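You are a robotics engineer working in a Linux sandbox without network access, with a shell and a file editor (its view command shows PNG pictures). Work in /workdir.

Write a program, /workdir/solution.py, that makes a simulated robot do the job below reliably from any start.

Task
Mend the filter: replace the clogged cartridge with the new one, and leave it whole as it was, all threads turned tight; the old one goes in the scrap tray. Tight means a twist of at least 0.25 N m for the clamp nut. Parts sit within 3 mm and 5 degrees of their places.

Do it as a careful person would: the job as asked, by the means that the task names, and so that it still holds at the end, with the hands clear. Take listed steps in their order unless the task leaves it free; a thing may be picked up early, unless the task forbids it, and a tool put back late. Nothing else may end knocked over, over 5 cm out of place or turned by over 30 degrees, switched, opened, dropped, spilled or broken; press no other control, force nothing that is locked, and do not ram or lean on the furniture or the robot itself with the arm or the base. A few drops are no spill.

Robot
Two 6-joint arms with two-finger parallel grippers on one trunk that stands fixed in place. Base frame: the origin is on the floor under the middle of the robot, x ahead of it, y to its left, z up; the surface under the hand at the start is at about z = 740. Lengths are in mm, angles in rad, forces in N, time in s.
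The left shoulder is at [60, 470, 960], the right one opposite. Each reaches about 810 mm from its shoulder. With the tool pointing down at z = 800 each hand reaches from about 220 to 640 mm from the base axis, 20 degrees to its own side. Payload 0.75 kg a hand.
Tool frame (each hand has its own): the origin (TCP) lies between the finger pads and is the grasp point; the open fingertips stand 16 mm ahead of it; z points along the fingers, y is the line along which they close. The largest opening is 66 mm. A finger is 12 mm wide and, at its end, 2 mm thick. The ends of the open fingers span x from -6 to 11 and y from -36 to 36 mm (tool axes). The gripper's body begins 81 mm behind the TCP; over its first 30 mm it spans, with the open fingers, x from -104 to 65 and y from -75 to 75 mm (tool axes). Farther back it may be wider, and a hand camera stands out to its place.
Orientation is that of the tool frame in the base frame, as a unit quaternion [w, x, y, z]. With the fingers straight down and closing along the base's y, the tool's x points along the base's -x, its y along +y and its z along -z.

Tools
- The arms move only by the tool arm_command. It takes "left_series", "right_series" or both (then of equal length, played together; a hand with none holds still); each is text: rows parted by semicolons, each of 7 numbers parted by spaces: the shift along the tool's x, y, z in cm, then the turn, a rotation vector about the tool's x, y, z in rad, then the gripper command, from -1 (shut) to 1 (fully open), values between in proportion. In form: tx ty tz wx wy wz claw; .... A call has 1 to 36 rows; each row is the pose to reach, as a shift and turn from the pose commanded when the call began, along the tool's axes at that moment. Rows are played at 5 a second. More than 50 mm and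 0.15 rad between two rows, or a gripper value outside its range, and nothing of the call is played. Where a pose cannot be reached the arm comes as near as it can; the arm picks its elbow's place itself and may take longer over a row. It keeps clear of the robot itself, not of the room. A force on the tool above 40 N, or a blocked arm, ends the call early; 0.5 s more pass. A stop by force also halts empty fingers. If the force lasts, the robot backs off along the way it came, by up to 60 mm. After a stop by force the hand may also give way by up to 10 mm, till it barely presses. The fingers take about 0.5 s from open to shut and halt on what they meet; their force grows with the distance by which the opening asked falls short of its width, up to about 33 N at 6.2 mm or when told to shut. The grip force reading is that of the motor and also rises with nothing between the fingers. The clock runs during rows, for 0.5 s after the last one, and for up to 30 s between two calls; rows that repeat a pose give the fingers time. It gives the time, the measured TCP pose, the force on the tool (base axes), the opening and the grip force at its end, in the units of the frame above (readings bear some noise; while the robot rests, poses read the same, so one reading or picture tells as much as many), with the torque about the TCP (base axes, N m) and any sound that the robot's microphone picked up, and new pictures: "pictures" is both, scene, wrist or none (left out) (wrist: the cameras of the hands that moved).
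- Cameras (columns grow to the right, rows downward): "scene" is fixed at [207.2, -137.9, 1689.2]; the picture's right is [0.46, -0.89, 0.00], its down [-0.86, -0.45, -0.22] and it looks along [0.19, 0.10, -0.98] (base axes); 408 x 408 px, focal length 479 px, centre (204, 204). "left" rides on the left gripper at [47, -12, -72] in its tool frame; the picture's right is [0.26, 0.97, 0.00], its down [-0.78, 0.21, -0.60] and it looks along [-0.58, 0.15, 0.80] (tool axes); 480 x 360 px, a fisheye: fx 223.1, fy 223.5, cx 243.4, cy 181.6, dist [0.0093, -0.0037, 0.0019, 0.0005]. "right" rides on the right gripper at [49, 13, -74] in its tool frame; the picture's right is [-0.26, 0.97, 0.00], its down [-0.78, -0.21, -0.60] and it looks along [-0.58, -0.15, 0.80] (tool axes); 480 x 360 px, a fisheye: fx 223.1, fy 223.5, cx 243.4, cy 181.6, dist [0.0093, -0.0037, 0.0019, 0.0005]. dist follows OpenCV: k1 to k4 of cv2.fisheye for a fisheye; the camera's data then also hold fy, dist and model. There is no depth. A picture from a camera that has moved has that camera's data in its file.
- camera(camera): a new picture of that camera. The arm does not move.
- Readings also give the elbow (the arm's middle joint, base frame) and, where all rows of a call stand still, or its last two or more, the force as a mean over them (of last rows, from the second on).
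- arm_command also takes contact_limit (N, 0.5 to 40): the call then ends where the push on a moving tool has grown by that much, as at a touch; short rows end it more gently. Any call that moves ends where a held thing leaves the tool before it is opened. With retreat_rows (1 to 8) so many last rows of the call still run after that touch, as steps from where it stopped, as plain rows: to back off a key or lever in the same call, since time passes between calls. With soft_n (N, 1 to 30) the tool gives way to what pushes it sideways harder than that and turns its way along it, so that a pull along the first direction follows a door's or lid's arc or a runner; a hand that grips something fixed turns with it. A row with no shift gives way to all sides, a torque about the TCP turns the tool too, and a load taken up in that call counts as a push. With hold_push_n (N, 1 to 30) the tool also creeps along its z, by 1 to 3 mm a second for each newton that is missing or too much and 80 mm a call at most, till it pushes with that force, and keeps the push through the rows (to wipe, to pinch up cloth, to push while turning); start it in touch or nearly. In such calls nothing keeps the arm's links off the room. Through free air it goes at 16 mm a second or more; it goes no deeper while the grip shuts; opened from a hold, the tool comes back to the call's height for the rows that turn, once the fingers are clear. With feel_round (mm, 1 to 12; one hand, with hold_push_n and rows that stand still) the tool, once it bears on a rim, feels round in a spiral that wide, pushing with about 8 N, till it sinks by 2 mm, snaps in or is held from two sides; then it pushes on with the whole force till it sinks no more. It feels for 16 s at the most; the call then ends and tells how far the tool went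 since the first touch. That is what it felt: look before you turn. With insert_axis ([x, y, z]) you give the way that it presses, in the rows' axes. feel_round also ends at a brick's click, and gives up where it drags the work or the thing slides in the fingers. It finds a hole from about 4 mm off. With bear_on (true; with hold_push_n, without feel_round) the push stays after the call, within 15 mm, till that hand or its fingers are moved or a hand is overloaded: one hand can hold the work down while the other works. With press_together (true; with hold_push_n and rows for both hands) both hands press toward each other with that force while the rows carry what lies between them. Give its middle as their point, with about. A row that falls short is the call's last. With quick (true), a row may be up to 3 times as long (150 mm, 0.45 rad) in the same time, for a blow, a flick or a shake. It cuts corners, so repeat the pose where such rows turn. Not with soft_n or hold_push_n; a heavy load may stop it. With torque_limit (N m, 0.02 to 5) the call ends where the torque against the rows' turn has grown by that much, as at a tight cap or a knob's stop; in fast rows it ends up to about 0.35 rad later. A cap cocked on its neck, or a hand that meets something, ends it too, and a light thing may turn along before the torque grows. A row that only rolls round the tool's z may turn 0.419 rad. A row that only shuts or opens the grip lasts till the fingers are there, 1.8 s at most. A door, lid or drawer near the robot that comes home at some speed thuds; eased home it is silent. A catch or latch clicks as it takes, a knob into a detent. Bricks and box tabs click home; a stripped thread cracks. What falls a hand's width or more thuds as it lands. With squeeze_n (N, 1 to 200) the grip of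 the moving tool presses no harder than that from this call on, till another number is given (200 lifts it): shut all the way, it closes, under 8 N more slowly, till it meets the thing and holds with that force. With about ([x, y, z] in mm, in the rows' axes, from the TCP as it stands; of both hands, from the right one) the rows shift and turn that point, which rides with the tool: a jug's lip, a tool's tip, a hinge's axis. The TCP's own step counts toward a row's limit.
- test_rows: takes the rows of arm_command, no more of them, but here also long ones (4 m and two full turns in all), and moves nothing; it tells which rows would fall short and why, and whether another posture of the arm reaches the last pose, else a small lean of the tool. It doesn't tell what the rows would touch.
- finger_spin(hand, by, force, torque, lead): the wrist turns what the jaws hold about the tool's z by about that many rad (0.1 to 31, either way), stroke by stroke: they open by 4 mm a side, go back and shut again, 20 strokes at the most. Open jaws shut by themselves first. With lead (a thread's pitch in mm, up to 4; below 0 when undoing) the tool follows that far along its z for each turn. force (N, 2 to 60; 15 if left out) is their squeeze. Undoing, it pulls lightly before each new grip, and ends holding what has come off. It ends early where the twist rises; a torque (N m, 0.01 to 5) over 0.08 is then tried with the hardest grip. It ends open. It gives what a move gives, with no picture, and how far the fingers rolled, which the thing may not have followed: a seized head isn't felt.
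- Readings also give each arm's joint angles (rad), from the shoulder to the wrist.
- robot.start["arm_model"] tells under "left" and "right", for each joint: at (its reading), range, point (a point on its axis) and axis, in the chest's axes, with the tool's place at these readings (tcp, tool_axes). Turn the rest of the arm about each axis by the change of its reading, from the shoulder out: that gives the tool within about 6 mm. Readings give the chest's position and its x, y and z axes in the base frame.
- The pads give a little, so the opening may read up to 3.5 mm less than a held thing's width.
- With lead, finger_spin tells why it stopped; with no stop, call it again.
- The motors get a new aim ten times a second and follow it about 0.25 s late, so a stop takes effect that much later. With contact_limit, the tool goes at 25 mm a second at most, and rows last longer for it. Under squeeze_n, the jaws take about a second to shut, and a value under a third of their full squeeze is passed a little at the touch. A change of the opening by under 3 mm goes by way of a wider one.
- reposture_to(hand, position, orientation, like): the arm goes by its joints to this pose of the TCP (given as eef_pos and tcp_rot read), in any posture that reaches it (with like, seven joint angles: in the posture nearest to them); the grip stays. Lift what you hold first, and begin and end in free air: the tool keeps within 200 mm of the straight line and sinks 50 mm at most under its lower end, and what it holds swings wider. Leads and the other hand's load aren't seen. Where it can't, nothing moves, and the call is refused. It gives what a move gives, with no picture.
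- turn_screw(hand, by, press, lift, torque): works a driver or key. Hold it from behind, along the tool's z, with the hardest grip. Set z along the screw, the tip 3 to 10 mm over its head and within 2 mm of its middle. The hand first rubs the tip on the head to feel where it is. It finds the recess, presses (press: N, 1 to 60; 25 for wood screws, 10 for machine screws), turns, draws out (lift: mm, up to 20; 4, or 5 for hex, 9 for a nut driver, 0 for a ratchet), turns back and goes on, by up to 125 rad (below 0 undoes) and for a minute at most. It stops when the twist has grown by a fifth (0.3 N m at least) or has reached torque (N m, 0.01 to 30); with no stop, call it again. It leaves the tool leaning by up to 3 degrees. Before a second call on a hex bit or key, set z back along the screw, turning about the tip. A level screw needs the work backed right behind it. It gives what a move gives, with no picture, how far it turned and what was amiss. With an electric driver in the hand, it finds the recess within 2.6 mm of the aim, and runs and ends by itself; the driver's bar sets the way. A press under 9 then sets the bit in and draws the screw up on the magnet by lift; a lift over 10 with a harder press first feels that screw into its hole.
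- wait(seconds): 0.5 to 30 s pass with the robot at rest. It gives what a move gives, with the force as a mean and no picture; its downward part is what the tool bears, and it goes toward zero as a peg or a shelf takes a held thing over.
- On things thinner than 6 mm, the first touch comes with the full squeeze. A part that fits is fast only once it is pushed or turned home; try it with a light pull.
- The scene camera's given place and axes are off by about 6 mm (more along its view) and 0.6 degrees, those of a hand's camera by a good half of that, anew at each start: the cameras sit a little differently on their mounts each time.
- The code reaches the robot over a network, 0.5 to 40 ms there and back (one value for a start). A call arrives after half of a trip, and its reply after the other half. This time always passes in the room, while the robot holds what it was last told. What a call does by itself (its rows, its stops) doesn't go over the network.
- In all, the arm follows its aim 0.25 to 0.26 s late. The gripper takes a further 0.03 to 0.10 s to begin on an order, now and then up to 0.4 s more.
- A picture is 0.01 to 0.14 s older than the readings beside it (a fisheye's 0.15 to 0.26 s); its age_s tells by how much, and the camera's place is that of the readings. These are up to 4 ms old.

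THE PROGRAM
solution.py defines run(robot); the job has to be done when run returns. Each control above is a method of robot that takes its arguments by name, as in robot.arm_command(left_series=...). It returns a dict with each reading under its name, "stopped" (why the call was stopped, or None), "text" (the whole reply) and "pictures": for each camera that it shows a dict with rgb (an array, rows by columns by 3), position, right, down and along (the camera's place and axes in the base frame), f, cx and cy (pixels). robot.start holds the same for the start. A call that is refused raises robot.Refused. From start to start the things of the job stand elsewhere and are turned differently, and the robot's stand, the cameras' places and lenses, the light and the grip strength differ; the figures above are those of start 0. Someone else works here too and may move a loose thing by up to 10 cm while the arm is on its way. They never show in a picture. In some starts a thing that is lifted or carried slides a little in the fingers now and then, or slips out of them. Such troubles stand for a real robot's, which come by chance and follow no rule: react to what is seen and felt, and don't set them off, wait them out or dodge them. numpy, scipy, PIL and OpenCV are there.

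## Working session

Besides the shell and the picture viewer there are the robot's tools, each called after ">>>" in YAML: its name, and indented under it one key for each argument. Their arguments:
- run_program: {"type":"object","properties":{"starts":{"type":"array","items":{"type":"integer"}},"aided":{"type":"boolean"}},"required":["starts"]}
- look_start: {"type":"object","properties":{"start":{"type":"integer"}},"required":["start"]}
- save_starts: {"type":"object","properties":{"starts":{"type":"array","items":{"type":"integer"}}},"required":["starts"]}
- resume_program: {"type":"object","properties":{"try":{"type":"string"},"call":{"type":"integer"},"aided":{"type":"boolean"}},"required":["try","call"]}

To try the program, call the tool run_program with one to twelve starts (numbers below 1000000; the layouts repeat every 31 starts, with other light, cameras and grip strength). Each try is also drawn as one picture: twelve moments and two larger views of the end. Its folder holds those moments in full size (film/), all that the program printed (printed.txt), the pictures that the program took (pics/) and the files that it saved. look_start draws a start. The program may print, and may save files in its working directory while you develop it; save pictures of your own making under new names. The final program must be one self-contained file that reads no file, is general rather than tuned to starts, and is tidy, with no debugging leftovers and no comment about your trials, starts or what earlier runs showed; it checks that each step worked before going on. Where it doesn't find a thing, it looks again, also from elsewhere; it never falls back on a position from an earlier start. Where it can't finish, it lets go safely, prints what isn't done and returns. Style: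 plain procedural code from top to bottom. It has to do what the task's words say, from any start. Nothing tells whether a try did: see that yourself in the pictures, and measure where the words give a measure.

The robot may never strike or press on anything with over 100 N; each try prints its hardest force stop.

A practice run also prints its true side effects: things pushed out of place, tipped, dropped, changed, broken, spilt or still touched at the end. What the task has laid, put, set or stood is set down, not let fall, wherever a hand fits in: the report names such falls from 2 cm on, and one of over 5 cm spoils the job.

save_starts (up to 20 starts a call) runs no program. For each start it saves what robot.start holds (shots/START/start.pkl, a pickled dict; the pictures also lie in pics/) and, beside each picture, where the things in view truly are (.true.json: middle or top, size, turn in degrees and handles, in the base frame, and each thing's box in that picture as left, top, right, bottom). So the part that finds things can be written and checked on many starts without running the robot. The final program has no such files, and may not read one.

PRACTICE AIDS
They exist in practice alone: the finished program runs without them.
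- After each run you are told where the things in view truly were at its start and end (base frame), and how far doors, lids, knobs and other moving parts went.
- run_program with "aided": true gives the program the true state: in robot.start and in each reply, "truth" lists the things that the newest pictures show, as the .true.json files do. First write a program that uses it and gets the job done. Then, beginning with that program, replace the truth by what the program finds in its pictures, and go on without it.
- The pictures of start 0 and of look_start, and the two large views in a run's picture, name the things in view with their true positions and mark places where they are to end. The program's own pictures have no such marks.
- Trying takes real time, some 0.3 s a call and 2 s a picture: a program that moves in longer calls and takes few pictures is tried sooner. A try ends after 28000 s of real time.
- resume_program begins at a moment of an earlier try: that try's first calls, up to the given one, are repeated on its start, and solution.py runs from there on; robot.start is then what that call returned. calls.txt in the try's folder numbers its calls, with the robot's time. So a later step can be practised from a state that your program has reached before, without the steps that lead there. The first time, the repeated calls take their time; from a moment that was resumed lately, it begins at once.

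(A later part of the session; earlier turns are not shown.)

View /workdir/tmp/a.png

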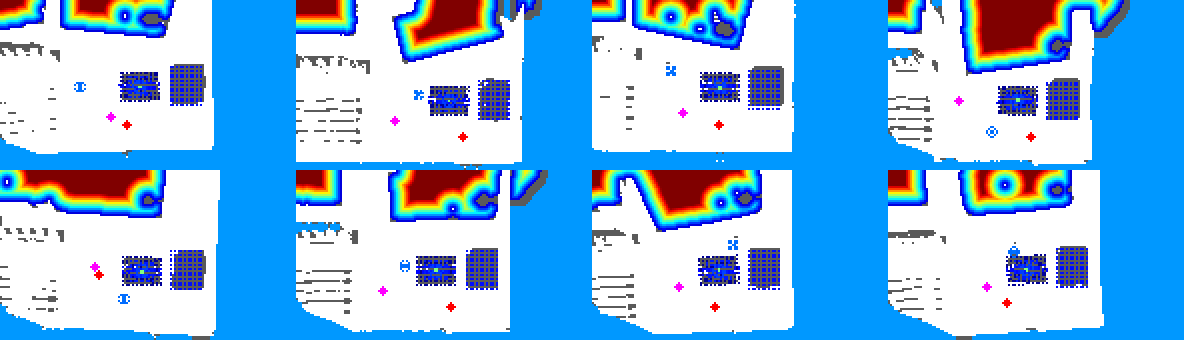

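```bash
cd /workdir && wc -l dev/*.py && cat dev/vis.py
```

```text
  204 dev/ctl.py
   27 dev/dbg.py
   40 dev/geo.py
  827 dev/job.py
  489 dev/vis.py
  106 dev/wrap.py
 1693 total
"""Replaces the clogged cartridge of the filter.

The hand camera finds the things by matching simple solid models to its pictures. Sightings of the
bolted filter also teach how far the arm's readings are off. Lengths are in mm, angles in rad.
"""
from types import SimpleNamespace

import cv2
import numpy as np
from scipy.spatial.transform import Rotation

UP = np.array([0.0, 0.0, 1.0])
QUARTER = np.pi / 2


class Unfinished(Exception):
    """The job cannot go on."""


class Lost(Exception):
    """A part is not where it should be, and has to be fetched again."""


# ---------------------------------------------------------------- poses

def frame(place=(0, 0, 0), turn=(0, 0, 0)):
    """4 x 4 pose from a position and a rotation vector or matrix."""
    pose = np.eye(4)
    turn = np.array(turn, float)
    pose[:3, :3] = turn if turn.ndim == 2 else cv2.Rodrigues(turn)[0]
    pose[:3, 3] = place
    return pose


def inverse(pose):
    return frame(-pose[:3, :3].T @ pose[:3, 3], pose[:3, :3].T)


def carry(pose, points):
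    return np.asarray(points, float) @ pose[:3, :3].T + pose[:3, 3]


def rotvec(pose):
    return Rotation.from_matrix(pose[:3, :3]).as_rotvec()


def unit(v):
    v = np.asarray(v, float)
    return v / (np.linalg.norm(v, axis=-1, keepdims=True) + 1e-12)


def swing(a, b):
    """The least rotation that takes direction a to direction b."""
    axis = np.cross(a, b)
    return unit(axis) * np.arctan2(np.linalg.norm(axis), np.dot(a, b))


def difference(pose, other):
    """Shift and turn, in base axes, that lead from other to pose."""
    return np.r_[pose[:3, 3] - other[:3, 3], rotvec(pose @ inverse(other))]


def displaced(pose, shift=(0, 0, 0), turn=(0, 0, 0)):
    return frame(pose[:3, 3] + shift, frame(turn=turn)[:3, :3] @ pose[:3, :3])


def apart(pose, other):
    """Level distance between two poses."""
    return np.hypot(*(pose[:2, 3] - other[:2, 3]))


def flat(heading):
    return np.array([np.cos(heading), np.sin(heading), 0])


def ramp(value, zero, one):
    return np.clip((value - zero) / (one - zero), 0, 1)


# ---------------------------------------------------------------- the things

HIDDEN, MAT, PLATE, BLOCK, RED, RED_TOP, CAP, PLEATS, HOLE, SOOT, GLASS, YELLOW = range(12)
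COLOURS = np.array([
    [0, 0, 0], [105, 140, 118], [100, 100, 108], [85, 120, 160], [150, 45, 42], [205, 75, 70],
    [240, 240, 238], [155, 150, 138], [60, 60, 60], [45, 45, 42], [117, 135, 122], [190, 165, 55]], float)


def box(paint, half_x, half_y, foot, top):
    return "box", paint, np.array([-half_x, -half_y, foot]), np.array([half_x, half_y, top])


def can(paint, radius, foot, top):
    return "can", paint, np.array([-radius, -radius, foot]), np.array([radius, radius, top])


def model(name, shapes, seat=0.0, tilts=(), waist=0.0):
    """A thing whose origin is the middle of its foot.

    seat: that foot's height in the whole filter. tilts: how far from upright it may lie after a
    fall. waist: where along its axis it is gripped then."""
    half_x, half_y, height = np.max([shape[3] for shape in shapes], 0)
    return SimpleNamespace(name=name, shapes=shapes, seat=seat, tilts=tilts, waist=waist, height=height,
                           radius=half_x, size=np.linalg.norm([half_x, half_y, height / 2]))


def middle(thing, pose):
    return carry(pose, thing.height / 2 * UP)


def resting(part, ground, tilt=0.0, heading=0.0):
    """The pose of a round part whose middle is over the point ground, tilted toward heading."""
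    pose = frame(turn=heading * UP) @ frame(turn=(0, tilt, 0)) @ frame(-part.height / 2 * UP)
    corners = [(x, 0, z) for _, _, low, high in part.shapes for x in (low[0], high[0]) for z in (low[2], high[2])]
    return displaced(pose, ground - carry(pose, corners)[:, 2].min() * UP)


def postures(part, ground):
    """All the ways in which a part can rest on the point ground, upright first."""
    return [resting(part, ground, tilt, heading) for tilt in (0, *part.tilts)
            for heading in np.arange(12 if np.sin(tilt) > 0.1 else 1) * np.pi / 6]


def lifted(shapes, height):
    return [(kind, paint, low + height * UP, high + height * UP) for kind, paint, low, high in shapes]


TABLE = 740.0
ROD_TOP = 128.4
PITCH = 1.25
THREAD = 7.5
TRAY_FLOOR = 4.0
NUT = model("clamp nut", [can(RED, 10, 0, 13.2), can(RED, 18.9, 13.2, 27.95),
                          can(RED_TOP, 18.9, 27.95, 28)], 116, (0.97, QUARTER, np.pi), 20.5)
DOME = model("dome", [can(GLASS, 28, 0, 76)], 40, (QUARTER, np.pi), 46)
DOME_CEILING, DOME_HOLE = can(GLASS, 25.2, 71.5, 71.6), can(GLASS, 4.8, 71.6, 76)
OLD = model("clogged cartridge", [can(SOOT, 19, 0, 60)], 48, (QUARTER,), 34)
NEW = model("new cartridge", [can(CAP, 19, 0, 3), can(PLEATS, 18.5, 3, 57), can(CAP, 19, 57, 59.95),
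                              can(HOLE, 5.3, 59.95, 60)], 48, (QUARTER,), 34)
TRAY = model("scrap tray", [box(YELLOW, 75, 60, 0, 35)])
BASE = model("filter", [box(PLATE, 54.9, 75, 0, 6), box(BLOCK, 37.2, 44.4, 6, 38.7),
                        box(HIDDEN, 12, 78, 10, 34)])
ROD = [can(HIDDEN, 25, 38.7, 48), can(HIDDEN, 4, 48, ROD_TOP)]
WHOLE = model("filter", [*BASE.shapes, can(HIDDEN, 29.5, DOME.seat, NUT.seat - 12),
                         *lifted(NUT.shapes[1:], NUT.seat)])


# ---------------------------------------------------------------- pictures

def given_pose(pic):
    axes = np.array([pic["right"], pic["down"], pic["along"]], float).T
    return frame(pic["position"], Rotation.from_matrix(axes).as_matrix())


def project(pic, points):
    """Pixels of points that are given in the camera's frame."""
    x, y, z = np.moveaxis(np.asarray(points, float), -1, 0)
    if pic.get("model") == "fisheye":
        r = np.hypot(x, y) + 1e-9
        angle = np.arctan2(r, z)
        scale = angle * np.polyval([*pic["dist"][::-1], 1], angle ** 2) / r
    else:
        scale = 1 / np.maximum(z, 1)
    return np.stack([pic["cx"] + pic["f"] * x * scale,
                     pic["cy"] + pic.get("fy", pic["f"]) * y * scale], -1)


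def rays(pic, pixels):
    """Unit rays of pixels, in the camera's frame."""
    u, v = np.moveaxis(np.asarray(pixels, float), -1, 0)
    x, y = (u - pic["cx"]) / pic["f"], (v - pic["cy"]) / pic.get("fy", pic["f"])
    if pic.get("model") != "fisheye":
        return unit(np.stack([x, y, np.ones_like(x)], -1))
    r = angle = np.hypot(x, y) + 1e-9
    for _ in range(4):
        angle = r / np.polyval([*pic["dist"][::-1], 1], angle ** 2)
    return np.stack([np.sin(angle) * x / r, np.sin(angle) * y / r, np.cos(angle)], -1)


def sample(image, pixels):
    pixels = np.asarray(pixels, np.float32)
    return cv2.remap(image, pixels[..., 0], pixels[..., 1], cv2.INTER_CUBIC,
                     borderMode=cv2.BORDER_REPLICATE)


def in_view(pic, pixels):
    """Which of a table of pixels lie in the picture and clear of the fingers."""
    rows, cols = pic["rgb"].shape[:2]
    u, v = pixels[..., 0], pixels[..., 1]
    inside = (u > 1) & (u < cols - 2) & (v > 1) & (v < rows - 2)
    if "fingers" in pic:
        inside &= (np.hypot(u - pic["cx"], v - pic["cy"]) < 236) & (sample(pic["fingers"], pixels) == 0)
    return inside


def balanced(pic):
    """Adds the picture with its brightness and colour cast evened out on the green mat."""
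    rgb = pic["rgb"].astype(np.float32)
    r, g, b = np.moveaxis(cv2.GaussianBlur(rgb, (0, 0), 2) + 1, -1, 0)
    mat = (g * g > 1.25 * r * b) & (g > 50) & (b > 0.85 * r) & (b < 1.1 * g)
    gain = COLOURS[MAT] / np.median(rgb[mat], 0) if mat.sum() > 1500 else np.ones(3)
    return dict(pic, colour=cv2.GaussianBlur(rgb * gain.astype(np.float32), (0, 0), 0.7),
                pose=given_pose(pic))


def likeness(colour):
    """How well each pixel suits each paint (0 to 1)."""
    r, g, b = np.log(np.moveaxis(np.maximum(colour, 0), -1, 0) + 8)
    green, light = g - (r + b) / 2, colour.mean(-1)
    plain = ramp(np.abs(r - b), 0.45, 0.3)
    grey = plain * ramp(np.abs(green), 0.16, 0.08)
    on_mat = (green > 0.12) & (plain > 0.5)
    green_share = green / (np.percentile(green[on_mat], 60) if on_mat.sum() > 50 else 0.21)
    red = ramp(r - g, 0.35, 0.6) * ramp(g - b, 0.55, 0.3)
    glass = (plain * ramp(green_share, 0.9, 0.76) * ramp(green_share, 0.15, 0.35)
             * ramp(light, 60, 85) * ramp(light, 215, 180))
    return {MAT: plain * ramp(green, 0.1, 0.15) * ramp(green, 0.5, 0.4),
            PLATE: grey * ramp(light, 170, 130), BLOCK: ramp(b - r, 0.25, 0.45) * ramp(b - g, 0.05, 0.15),
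            RED: red, RED_TOP: red, GLASS: glass,
            CAP: grey * ramp(light, 135, 180), PLEATS: grey * ramp(light, 235, 200) * ramp(light, 40, 70),
            SOOT: ramp(light, 90, 65) * ramp(green, 0.2, 0.12),
            YELLOW: ramp(g - b, 0.45, 0.7) * ramp(r - g, 0.5, 0.35)}


# ---------------------------------------------------------------- finding things by their colours

def ray_depths(shape, origin, directions):
    """How far each ray goes till it meets the shape (inf where it misses)."""
    kind, _, low, high = shape
    d = np.where(np.abs(directions) < 1e-9, 1e-9, directions)
    a, b = (low - origin) / d, (high - origin) / d
    enter, leave = np.minimum(a, b).max(-1), np.maximum(a, b).min(-1)
    if kind == "can":
        square = d[..., 0] ** 2 + d[..., 1] ** 2
        middle = -(d[..., :2] @ origin[:2]) / square
        spread = middle ** 2 - (origin[:2] @ origin[:2] - high[0] ** 2) / square
        root = np.sqrt(np.maximum(spread, 0))
        enter, leave = np.maximum(enter, middle - root), np.minimum(leave, middle + root)
    return np.where((enter < leave) & (enter > 0), enter, np.inf)


def paints_along(shapes, eye, directions):
    """The paint and the depth that rays from eye meet."""
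    paint, depth = np.full(directions.shape[:-1], MAT), np.full(directions.shape[:-1], np.inf)
    for shape in shapes:
        met = ray_depths(shape, eye, directions)
        paint[met < depth] = shape[1]
        depth = np.minimum(depth, met)
    return paint, depth


def match(pic, thing, pose, span):
    """Slides a thing level, by up to span, to where the picture looks most like it.

    Returns that pose and a score (0 to 1)."""
    eye, centre = pic["pose"][:3, 3], middle(thing, pose)
    grain = thing.size / 17
    slide = int(span / grain) + 1
    steps = grain * np.arange(-20 - slide, 21 + slide)
    across = unit(np.cross(centre - eye, [1, 0, 0]))
    points = centre + steps[:, None] * across + steps[:, None, None] * unit(np.cross(centre - eye, across))
    pixels = project(pic, carry(inverse(pic["pose"]), points))
    seen = in_view(pic, pixels)
    if not seen[20:-20, 20:-20].any():
        return pose, 0.0
    suits = likeness(sample(pic["colour"], pixels))
    directions = unit(points[slide:-slide, slide:-slide] - eye) @ pose[:3, :3]
    paint = paints_along(thing.shapes, carry(inverse(pose), eye), directions)[0]
    regions = [(paint == p, suits[p]) for p in suits if p != MAT and np.sum(paint == p) > 8]
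    ring = (cv2.dilate(np.uint8(paint != MAT), np.ones((7, 7), np.uint8)) > 0) & (paint == MAT)
    alike = np.max([suit for _, suit in regions], 0)
    regions.append((ring, (0.6 + 0.4 * suits[MAT]) * (1 - 0.9 * alike)))
    logs = [np.log(0.02 + cv2.matchTemplate(np.float32(np.where(seen, suit, 0.25)),
                                            np.float32(mask / mask.sum()), cv2.TM_CCORR))
            for mask, suit in regions]
    score = np.exp(np.average(logs, 0, [np.sqrt(mask.sum()) for mask, _ in regions]))
    row, col = np.unravel_index(score.argmax(), score.shape)
    ray = points[row + 20, col + 20] - eye
    return displaced(pose, eye + ray * (centre[2] - eye[2]) / ray[2] - centre), float(score.max())


def best_of(findings):
    return max(findings, key=lambda finding: finding[1])


def search(pic, thing, poses, plausible=lambda pose: True):
    """Slides each of the poses all over the table. Returns the best match and its score."""
    found = [match(pic, thing, displaced(pose, (x, y, 0)), 60)
             for x in range(190, 740, 90) for y in range(-450, 541, 90) for pose in poses]
    found = sorted((finding for finding in found if plausible(finding[0])), key=lambda finding: -finding[1])
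    return best_of([(poses[0], 0.0), *(match(pic, thing, pose, 15) for pose, _ in found[:12])])


# ---------------------------------------------------------------- measuring things by their edges

RESTING = [10, 10, 1, 0.008, 0.008, 0.15]


def outline(shape, eye, spacing):
    """Points and tangents along the edges of a shape as seen from eye."""
    kind, _, low, high = shape
    points, tangents, lines = [], [], []
    if kind == "box":
        corners = np.array([[x, y, z] for x in (low[0], high[0]) for y in (low[1], high[1])
                            for z in (low[2], high[2])])
        lines = [(corners[i], corners[i | bit]) for i in range(8) for bit in (1, 2, 4) if not i & bit]
    else:
        radius = high[0]
        angles = np.linspace(0, 2 * np.pi, max(20, int(2 * np.pi * radius / spacing)), endpoint=False)
        ring = np.stack([np.cos(angles), np.sin(angles), 0 * angles], 1)
        for z in (high[2], low[2])[:1 + int(high[2] - low[2] > 0.5)]:
            points.append(radius * ring + z * UP)
            tangents.append(np.cross(UP, ring))
        away = np.hypot(eye[0], eye[1])
        if away > radius:
            for side in (-1, 1):
                at = radius * flat(np.arctan2(eye[1], eye[0]) + side * np.arccos(radius / away))
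                lines.append((at + low[2] * UP, at + high[2] * UP))
    for a, b in lines:
        across = np.linalg.norm(np.cross(b - a, unit((a + b) / 2 - eye)))
        along = np.linspace(0, 1, int(across / spacing) + 1)[1:-1, None]
        points.append(a + along * (b - a))
        tangents.append(np.repeat(unit(b - a)[None], len(along), 0))
    return np.concatenate(points), np.concatenate(tangents)


def edge_normals(pic, pose, points, tangents):
    pixels = project(pic, carry(pose, points))
    along = unit(project(pic, carry(pose, points + 0.05 * tangents)) - pixels)
    return pixels, np.stack([-along[:, 1], along[:, 0]], 1)


def visible_edges(pic, pose, shapes):
    """Edge points of a body that part two paints, and the change of colour across each."""
    eye = inverse(pose)[:3, 3]
    parts = [outline(s, eye, 4 * np.linalg.norm(eye - s[3][2] * UP) / pic["f"])
             for s in shapes if s[1] != HIDDEN]
    points, tangents = (np.concatenate(part) for part in zip(*parts))
    pixels, normals = edge_normals(pic, pose, points, tangents)
    probes = pixels[:, None] + np.array([-3, -0.15, 0.15, 3])[:, None] * normals[:, None]
    paint, depth = paints_along(shapes, eye, rays(pic, probes) @ pose[:3, :3])
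    paint[(paint == HIDDEN) & np.isin(paint, (RED, RED_TOP)).any(1, keepdims=True)] = GLASS
    keep = (paint[:, 0] == paint[:, 1]) & (paint[:, 2] == paint[:, 3]) & (paint[:, 1] != paint[:, 2])
    keep &= ((paint != HIDDEN) & in_view(pic, probes)).all(1)
    keep &= np.abs(depth[:, 1:3].min(1) - np.linalg.norm(points - eye, axis=1)) < 12
    change = COLOURS[paint[:, 2]] - COLOURS[paint[:, 1]]
    by_light = np.isin(paint, (CAP, HOLE, SOOT)).any(1) | np.isin(paint, (RED, RED_TOP)).all(1)
    change[~by_light] -= change[~by_light].mean(1, keepdims=True)
    return points[keep], pixels[keep], normals[keep], change[keep]


def dome_edges(pic, pose, shapes):
    """Edge points of the standing dome: it greys what is behind it, and its lid is a little brighter."""
    eye, edges = inverse(pose)[:3, 3], []
    for shape in (*shapes, DOME_CEILING, DOME_HOLE):
        points, pixels, normals, change = visible_edges(pic, pose, [shape])
        inward = np.sign(change[:, :1])
        behind = pic["colour"][tuple(np.round(pixels[:, ::-1]).astype(int).T)]
        light = behind.mean(1, keepdims=True)
        change = np.clip(light, 105, 150) - behind
        if shape is DOME_CEILING:
            near = np.sum((eye - points)[:, :2] * points[:, :2], 1, keepdims=True) > 0
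            change = np.where(near, 22, change + 10)
        elif shape is DOME_HOLE:
            change = np.full_like(change, -22)
        plain = np.linalg.norm(change, axis=1) > 10
        edges.append([values[plain] for values in (points, pixels, normals, inward * change)])
    return [np.concatenate(values) for values in zip(*edges)]


def find_edges(pic, pixels, normals, change, reach):
    """Where, along each normal, the colour changes as expected, and how clearly (0 to 1)."""
    steps = np.arange(-reach - 1.5, reach + 1.6, 0.5)
    line = pixels[:, None] + steps[:, None] * normals[:, None]
    side = np.stack([normals[:, 1], -normals[:, 0]], 1)[:, None]
    colour = sum(sample(pic["colour"], line + k * side) for k in (-1.3, 0, 1.3)) / 3
    level = np.einsum("nsc,nc->ns", colour, change / (change ** 2).sum(1, keepdims=True))
    rise, steps = level[:, 4:] - level[:, :-4], steps[2:-2]
    peak = (rise[:, 1:-1] >= rise[:, :-2]) & (rise[:, 1:-1] >= rise[:, 2:])
    score = np.where(peak, np.minimum(rise[:, 1:-1], 0.4), -1) * (1 - 0.4 * (steps[1:-1] / reach) ** 2)
    row, best = np.arange(len(pixels)), score.argmax(1) + 1
    a, b, c = rise[row, best - 1], rise[row, best], rise[row, best + 1]
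    offset = steps[best] + 0.25 * np.clip((a - c) / np.minimum(a - 2 * b + c, -1e-6), -2, 2)
    return pixels + offset[:, None] * normals, ramp(score.max(1), 0.05, 0.2)


def align(pic, guess, edges, slack, hub, reaches):
    """Moves a body's pose (camera frame) till its edges lie on those of the picture.

    slack: how far (mm, rad) it may stray from guess, along and about the axes of its frame hub.
    Returns the pose and the share of the edge points that were found."""
    pose, share, weight = guess, 0.0, 1 / np.asarray(slack, float)
    for reach in reaches:
        points, pixels, normals, change = edges(pose)
        if len(points) < 8:
            return pose, 0.0
        found, clear = find_edges(pic, pixels, normals, change, reach)
        for scale in np.maximum(0.5, reach / np.arange(1.5, 8, 1.5)):
            trials = [pose @ hub @ frame(s[:3], s[3:]) @ inverse(hub) for s in 1e-4 * np.eye(7, 6, -1)]
            misses = np.array([((project(pic, carry(t, points)) - found) * normals).sum(1) for t in trials])
            miss, slope = misses[0], (misses[1:] - misses[0]).T / 1e-4
            trust = clear / (1 + (miss / scale) ** 2) / max(0.8, scale)
            stray = difference(inverse(guess @ hub) @ pose @ hub, frame())
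            step = np.linalg.lstsq(np.vstack([slope * trust[:, None], np.diag(weight)]),
                                   -np.r_[miss * trust, stray * weight], rcond=None)[0]
            pose = pose @ hub @ frame(step[:3], step[3:]) @ inverse(hub)
            share = float(np.mean((np.abs(miss) < 1.2) & (clear > 0.2)))
    return pose, share


def measure(pic, thing, pose, slack, reaches=(12, 6, 3), axes=np.eye(3)):
    """A thing's exact pose in the base frame, and the share of its edges that were found.

    On its side the see-through dome differs from the mat by hue alone."""
    edges = visible_edges
    if thing is DOME and abs(pose[2, 2]) > 0.5:
        edges = dome_edges
    elif thing is DOME:
        pic = dict(pic, colour=121 * pic["colour"] / (pic["colour"].mean(-1, keepdims=True) + 1))
    seen, share = align(pic, inverse(pic["pose"]) @ pose, lambda p: edges(pic, p, thing.shapes), slack,
                        frame((thing.height - 12) * UP, pose[:3, :3].T @ axes), reaches)
    return pic["pose"] @ seen, share


def recognise(pic, part, ground, span):
    """The pose of a part that rests in any posture within span of ground, and how sure that is (0 to 1)."""
    found = [match(pic, part, match(pic, part, pose, span)[0], 10) for pose in postures(part, ground)]
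    bar = max(0.45, best_of(found)[1] - 0.12)
    fits = [(found[0][0], 0.0)]
    for guess, score in found:
        if score > bar:
            pose, share = measure(pic, part, guess, RESTING)
            afloat = (middle(part, pose) - middle(part, guess))[2]
            fits.append((pose, share * score / (1 + (afloat / 10) ** 2)))
    return best_of(fits)


FINGER_LINES = np.array([[[14.5, 17.6, -20], [7.2, 2.1, 16]], [[7.2, 0, 16], [-2.7, 0, 16]],
                         [[-2.7, 0, 16], [-19.05, 4.56, -30]]])
FINGER_HULLS = [np.array([[7.2, 0, 16], [7.2, 2.1, 16], [-2.7, 0, 16], [-28, 7, -56], [20, 5.5, -40],
                          [19, 27, -40], [14.5, 17.6, -20], [-19, 4.6, -30], [-11, 2.3, -7]]),
                np.array([[20, 5.5, -40], [27, 6, -47], [27, 7, -55], [20, 7, -62], [-28, 7, -56],
                          [-28, 9, -75], [-28, 35, -75], [20, 32, -62], [27, 30, -55], [27, 30, -46],
                          [19, 29, -38]])]


def finger_points(points, side, width):
    return (points + [0, width / 2, 0]) * [1, side, 1]


def hull_mask(pic, bodies):
    """The pixels covered by convex bodies, each given as points in the camera's frame."""
    mask = np.zeros(pic["rgb"].shape[:2], np.uint8)
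    for points in bodies:
        cv2.fillConvexPoly(mask, cv2.convexHull(np.round(project(pic, points)).astype(np.int32)), 1)
    return cv2.dilate(mask, np.ones((5, 5), np.uint8))


def finger_mask(pic, mount, width):
    bodies = [finger_points((hull[:, None] + hull[None]).reshape(-1, 3) / 2, side, width)
              for side in (-1, 1) for hull in FINGER_HULLS]
    return hull_mask(pic, [carry(inverse(mount), body) for body in bodies])


def finger_edges(width):
    """Points and tangents along the outline of both fingers, in the tool frame."""
    points, tangents = [], []
    spots = (np.linspace(0.2, 0.92, 14), np.linspace(0.25, 0.75, 5), np.linspace(0.08, 0.9, 14))
    for side in (-1, 1):
        for (a, b), along in zip(finger_points(FINGER_LINES, side, width), spots):
            points += [a + t * (b - a) for t in along]
            tangents += [side * unit(b - a)] * len(along)
    return np.array(points), np.array(tangents)


def measure_mount(pic, mount, width):
    """The hand camera's true pose in the tool frame, and the share of the fingers' outline that agrees."""
    points, tangents = finger_edges(width)
    change = np.tile(COLOURS[MAT] - COLOURS[SOOT], (len(points), 1))
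    starts = [displaced(inverse(mount), (x, y, z))
              for x in range(-12, 13, 2) for y in range(-12, 13, 2) for z in range(-28, 29, 4)]
    contrasts = []
    for start in starts:
        pixels, normals = edge_normals(pic, start, points, tangents)
        light = ramp(sample(pic["colour"], [pixels + k * normals for k in (-8, -3, 3, 8)]).mean(-1), 60, 100)
        contrasts.append(np.mean(light[2:] - light[:2]))
    pose, share = best_of(align(pic, starts[i], lambda p: (points, *edge_normals(pic, p, points, tangents), change),
                                [5, 5, 5, 0.006, 0.006, 0.006], frame(mount[:3, 3]), (8, 5, 2.5, 2))
                          for i in np.argsort(contrasts)[:-6:-1])
    return inverse(pose), share
```

```bash
cd /workdir && cat dev/ctl.py
```

```text
# ---------------------------------------------------------------- where the arm truly is

JOINTS = [0, 1, 3, 4, 5, 6]


def reading(rig, name):
    return np.array(rig.reply[f"{rig.hand}_{name}"], float)


def read_pose(rig):
    return frame(reading(rig, "eef_pos"), Rotation.from_quat(np.roll(reading(rig, "tcp_rot"), -1)).as_matrix())


def arm_at(rig, joints):
    """The tool's pose at these joint angles, and how it moves with each joint."""
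    arm = rig.robot.start["arm_model"][rig.hand]
    chain, hinges = rig.chest, []
    for i, angle in zip(JOINTS, joints):
        point, axis = np.array(arm["point"][i]), unit(arm["axis"][i])
        hinges.append((carry(chain, point), chain[:3, :3] @ axis))
        chain = chain @ frame(point, axis * (angle - arm["at"][i])) @ frame(-point)
    tool = chain @ frame(arm["tcp"], np.array(arm["tool_axes"]).T)
    return tool, np.array([[*np.cross(axis, tool[:3, 3] - point), *axis] for point, axis in hinges]).T


def joints_for(rig, pose):
    joints = reading(rig, "joint angles")[JOINTS]
    scale = np.array([1, 1, 1, 200, 200, 200.0])
    for _ in range(25):
        tool, slope = arm_at(rig, joints)
        slope = slope * scale[:, None]
        step = np.linalg.solve(slope.T @ slope + 200 * np.eye(6), slope.T @ (difference(pose, tool) * scale))
        joints = joints + step / max(1, np.abs(step).max() / 0.3)
        if np.abs(step).max() < 1e-3:
            break
    return joints


def error_kinship(a, b):
    """Covariance of the readings' errors at two postures, each (joints, slope).

    The errors are mostly fixed offsets of the joints, with a rest that changes slowly."""
    offsets = np.radians([3.0, 1.0, 1.0, 3.5, 2.5, 2.5]) ** 2
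    near = np.exp(-0.5 * np.sum(((a[0] - b[0]) / [0.6, 0.4, 0.5, 1.0, 0.8, 4.0]) ** 2))
    return ((a[1] * offsets) @ b[1].T + np.diag([30, 30, 5, 0, 0, 0]) ** 2
            + near * np.diag([2, 2, 2, 0.01, 0.01, 0.01]) ** 2)


def learn_error(rig, true_pose, doubt):
    """Adds a sighting of the tool's true pose to a Gaussian process of the readings' errors."""
    joints = reading(rig, "joint angles")[JOINTS]
    rig.sightings.append(((joints, arm_at(rig, joints)[1]), difference(true_pose, read_pose(rig)),
                          doubt * np.array([0.3, 0.3, 0.5, 0.003, 0.003, 0.003])))
    postures, errors, noise = zip(*rig.sightings)
    kinship = np.block([[error_kinship(a, b) for b in postures] for a in postures])
    rig.weights = np.linalg.solve(kinship + np.diag(np.concatenate(noise) ** 2), np.concatenate(errors))


def reading_error(rig, joints):
    if not rig.sightings:
        return np.zeros((2, 3))
    here = joints, arm_at(rig, joints)[1]
    return (np.hstack([error_kinship(here, s[0]) for s in rig.sightings]) @ rig.weights).reshape(2, 3)


def tool_pose(rig):
    """Where the tool truly is."""
    return displaced(read_pose(rig), *reading_error(rig, reading(rig, "joint angles")[JOINTS]))


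def as_read(rig, pose):
    """The reading at which the tool truly has this pose."""
    goal = pose
    for _ in range(2):
        goal = displaced(pose, *-reading_error(rig, joints_for(rig, goal)))
    return goal


# ---------------------------------------------------------------- moving the arm

WRIST = np.array([0.0, 0.0, -200.0])
FULL_STRETCH = 606.0
WIDE = 66.0


def shoulder(rig, hand=None):
    return carry(rig.chest, rig.robot.start["arm_model"][hand or rig.hand]["point"][1])


def outward(rig, place):
    x, y, _ = place - shoulder(rig)
    return np.arctan2(y, x)


def stretch(rig, pose):
    return np.linalg.norm(carry(pose, WRIST) - shoulder(rig))


def pointing(rig, place, lean=0.0, twist=0.0):
    """A tool pose that points down, turned by twist from facing away from the shoulder, then leant out."""
    return frame(place, (outward(rig, place) + twist) * UP) @ frame(turn=(0, np.pi - lean, 0))


def reachable(rig, pose, limit=585):
    """The pose, leant out as far as it takes for the arm to reach it."""
    for _ in range(50):
        if stretch(rig, pose) > limit:
            pose = displaced(pose, turn=0.02 * np.cross(flat(outward(rig, pose[:3, 3])), UP))
    return pose


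def play(rig, shift, turn, count, rest=0, **options):
    """Plays a shift and turn (tool axes) in count rows, and notices when a held part has gone."""
    rows = [" ".join(f"{v:.5f}" for v in (*(shift * part / 10), *(turn * part), 2 * rig.width / WIDE - 1))
            for part in np.minimum(np.arange(1, count + rest + 1) / count, 1)]
    rig.reply = rig.robot.arm_command(**{rig.hand + "_series": ";".join(rows)}, **options)
    if rig.held and (reading(rig, "opening") < 2 * rig.held.radius - 7
                     or "left the tool" in (rig.reply["stopped"] or "")):
        raise Lost(f"the {rig.held.name} slipped out of the fingers")
    return rig.reply["stopped"]


def push(rig, shift, turn=(0, 0, 0), pace=35.0, **options):
    """Moves the command by a shift and turn in base axes, pace mm to a row. Returns why it stopped."""
    axes = read_pose(rig)[:3, :3]
    count = np.clip(np.ceil(max(np.linalg.norm(shift) / pace, np.linalg.norm(turn) / 0.13)), 1, 34)
    return play(rig, axes.T @ shift, axes.T @ turn, count, **options)


def roll(rig, angle, advance=0.0, pace=0.4, **options):
    """Turns the tool about its own axis, clockwise as seen from above."""
    return play(rig, advance * UP, angle * UP, np.clip(np.ceil(abs(angle) / pace), 1, 34), **options)


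def wrist_twist(rig):
    """How far the hand is turned anticlockwise from the middle of its range."""
    axis = arm_at(rig, reading(rig, "joint angles")[JOINTS])[1][3:, -1]
    return -reading(rig, "joint angles")[-1] * np.sign(axis @ read_pose(rig)[:3, 2])


def set_fingers(rig, width):
    rig.width = width
    play(rig, np.zeros(3), np.zeros(3), 1, rest=2)
    return reading(rig, "opening")


def move(rig, pose, **options):
    return push(rig, *difference(as_read(rig, pose), read_pose(rig)).reshape(2, 3), **options)


def settle(rig, pose, within=1.3, height=3.0, point=(0, 0, 0), tries=7):
    """Nudges the arm through its friction till the tool's point lies where pose puts it."""
    goal = as_read(rig, pose)
    for _ in range(tries):
        now = read_pose(rig)
        miss, turn = carry(goal, point) - carry(now, point), difference(goal, now)[3:]
        level = abs(miss[2]) < height
        if level and np.hypot(*miss[:2]) < within and np.linalg.norm(turn[:2]) < 0.008 + 0.004 * within:
            return
        if nudge(rig, goal, point, miss[2] * (0.2 if level else 0.8)):
            return


def nudge(rig, goal, point, climb):
    """Takes out most of the level miss of the tool's point from the reading goal, and climbs."""
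    now = read_pose(rig)
    turn = 0.6 * difference(goal, now)[3:]
    shift = (carry(goal, point) - carry(now, point)) * [0.8, 0.8, 0] + climb * UP
    return push(rig, shift - np.cross(turn, now[:3, :3] @ point), turn, pace=8)


def rise(rig, height):
    """Lifts the tool straight up to about this height over the table, if it is lower."""
    for _ in range(3):
        now = tool_pose(rig)
        lack = rig.table + height - now[2, 3]
        if lack > 5:
            move(rig, reachable(rig, displaced(now, (lack + 8) * UP), 594), pace=20)


def travel(rig, pose):
    """Goes to a pose by way of a height where hand and load clear the filter."""
    if apart(pose, tool_pose(rig)) > 25 or np.linalg.norm(difference(pose, tool_pose(rig))[3:]) > 0.4:
        cruise = ROD_TOP + 24 + max(28, rig.held.height if rig.held else 0)
        rise(rig, cruise)
        above = reachable(rig, displaced(pose, max(0, rig.table + cruise - pose[2, 3]) * UP), 592)
        if abs(wrist_twist(rig)) > 0.6 and abs(difference(above, tool_pose(rig))[5]) > 0.6:
            roll(rig, wrist_twist(rig))
        move(rig, above)
    if np.linalg.norm(difference(pose, tool_pose(rig))[:3]) > 15:
        move(rig, reachable(rig, pose, 598), pace=25)


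def hand_picture(rig):
    rig.reply = rig.robot.wait(seconds=0.5)
    pic = balanced(rig.robot.camera(camera=rig.hand)["pictures"][rig.hand])
    width = reading(rig, "opening")
    mount, share = rig.mounts.get(rig.hand, (None, -1))
    if not rig.sightings:
        new = measure_mount(pic, inverse(read_pose(rig)) @ pic["pose"], width)
        mount, share = rig.mounts[rig.hand] = new if new[1] > share else (mount, share)
    return dict(pic, fingers=finger_mask(pic, mount, width), pose=tool_pose(rig) @ mount)
```

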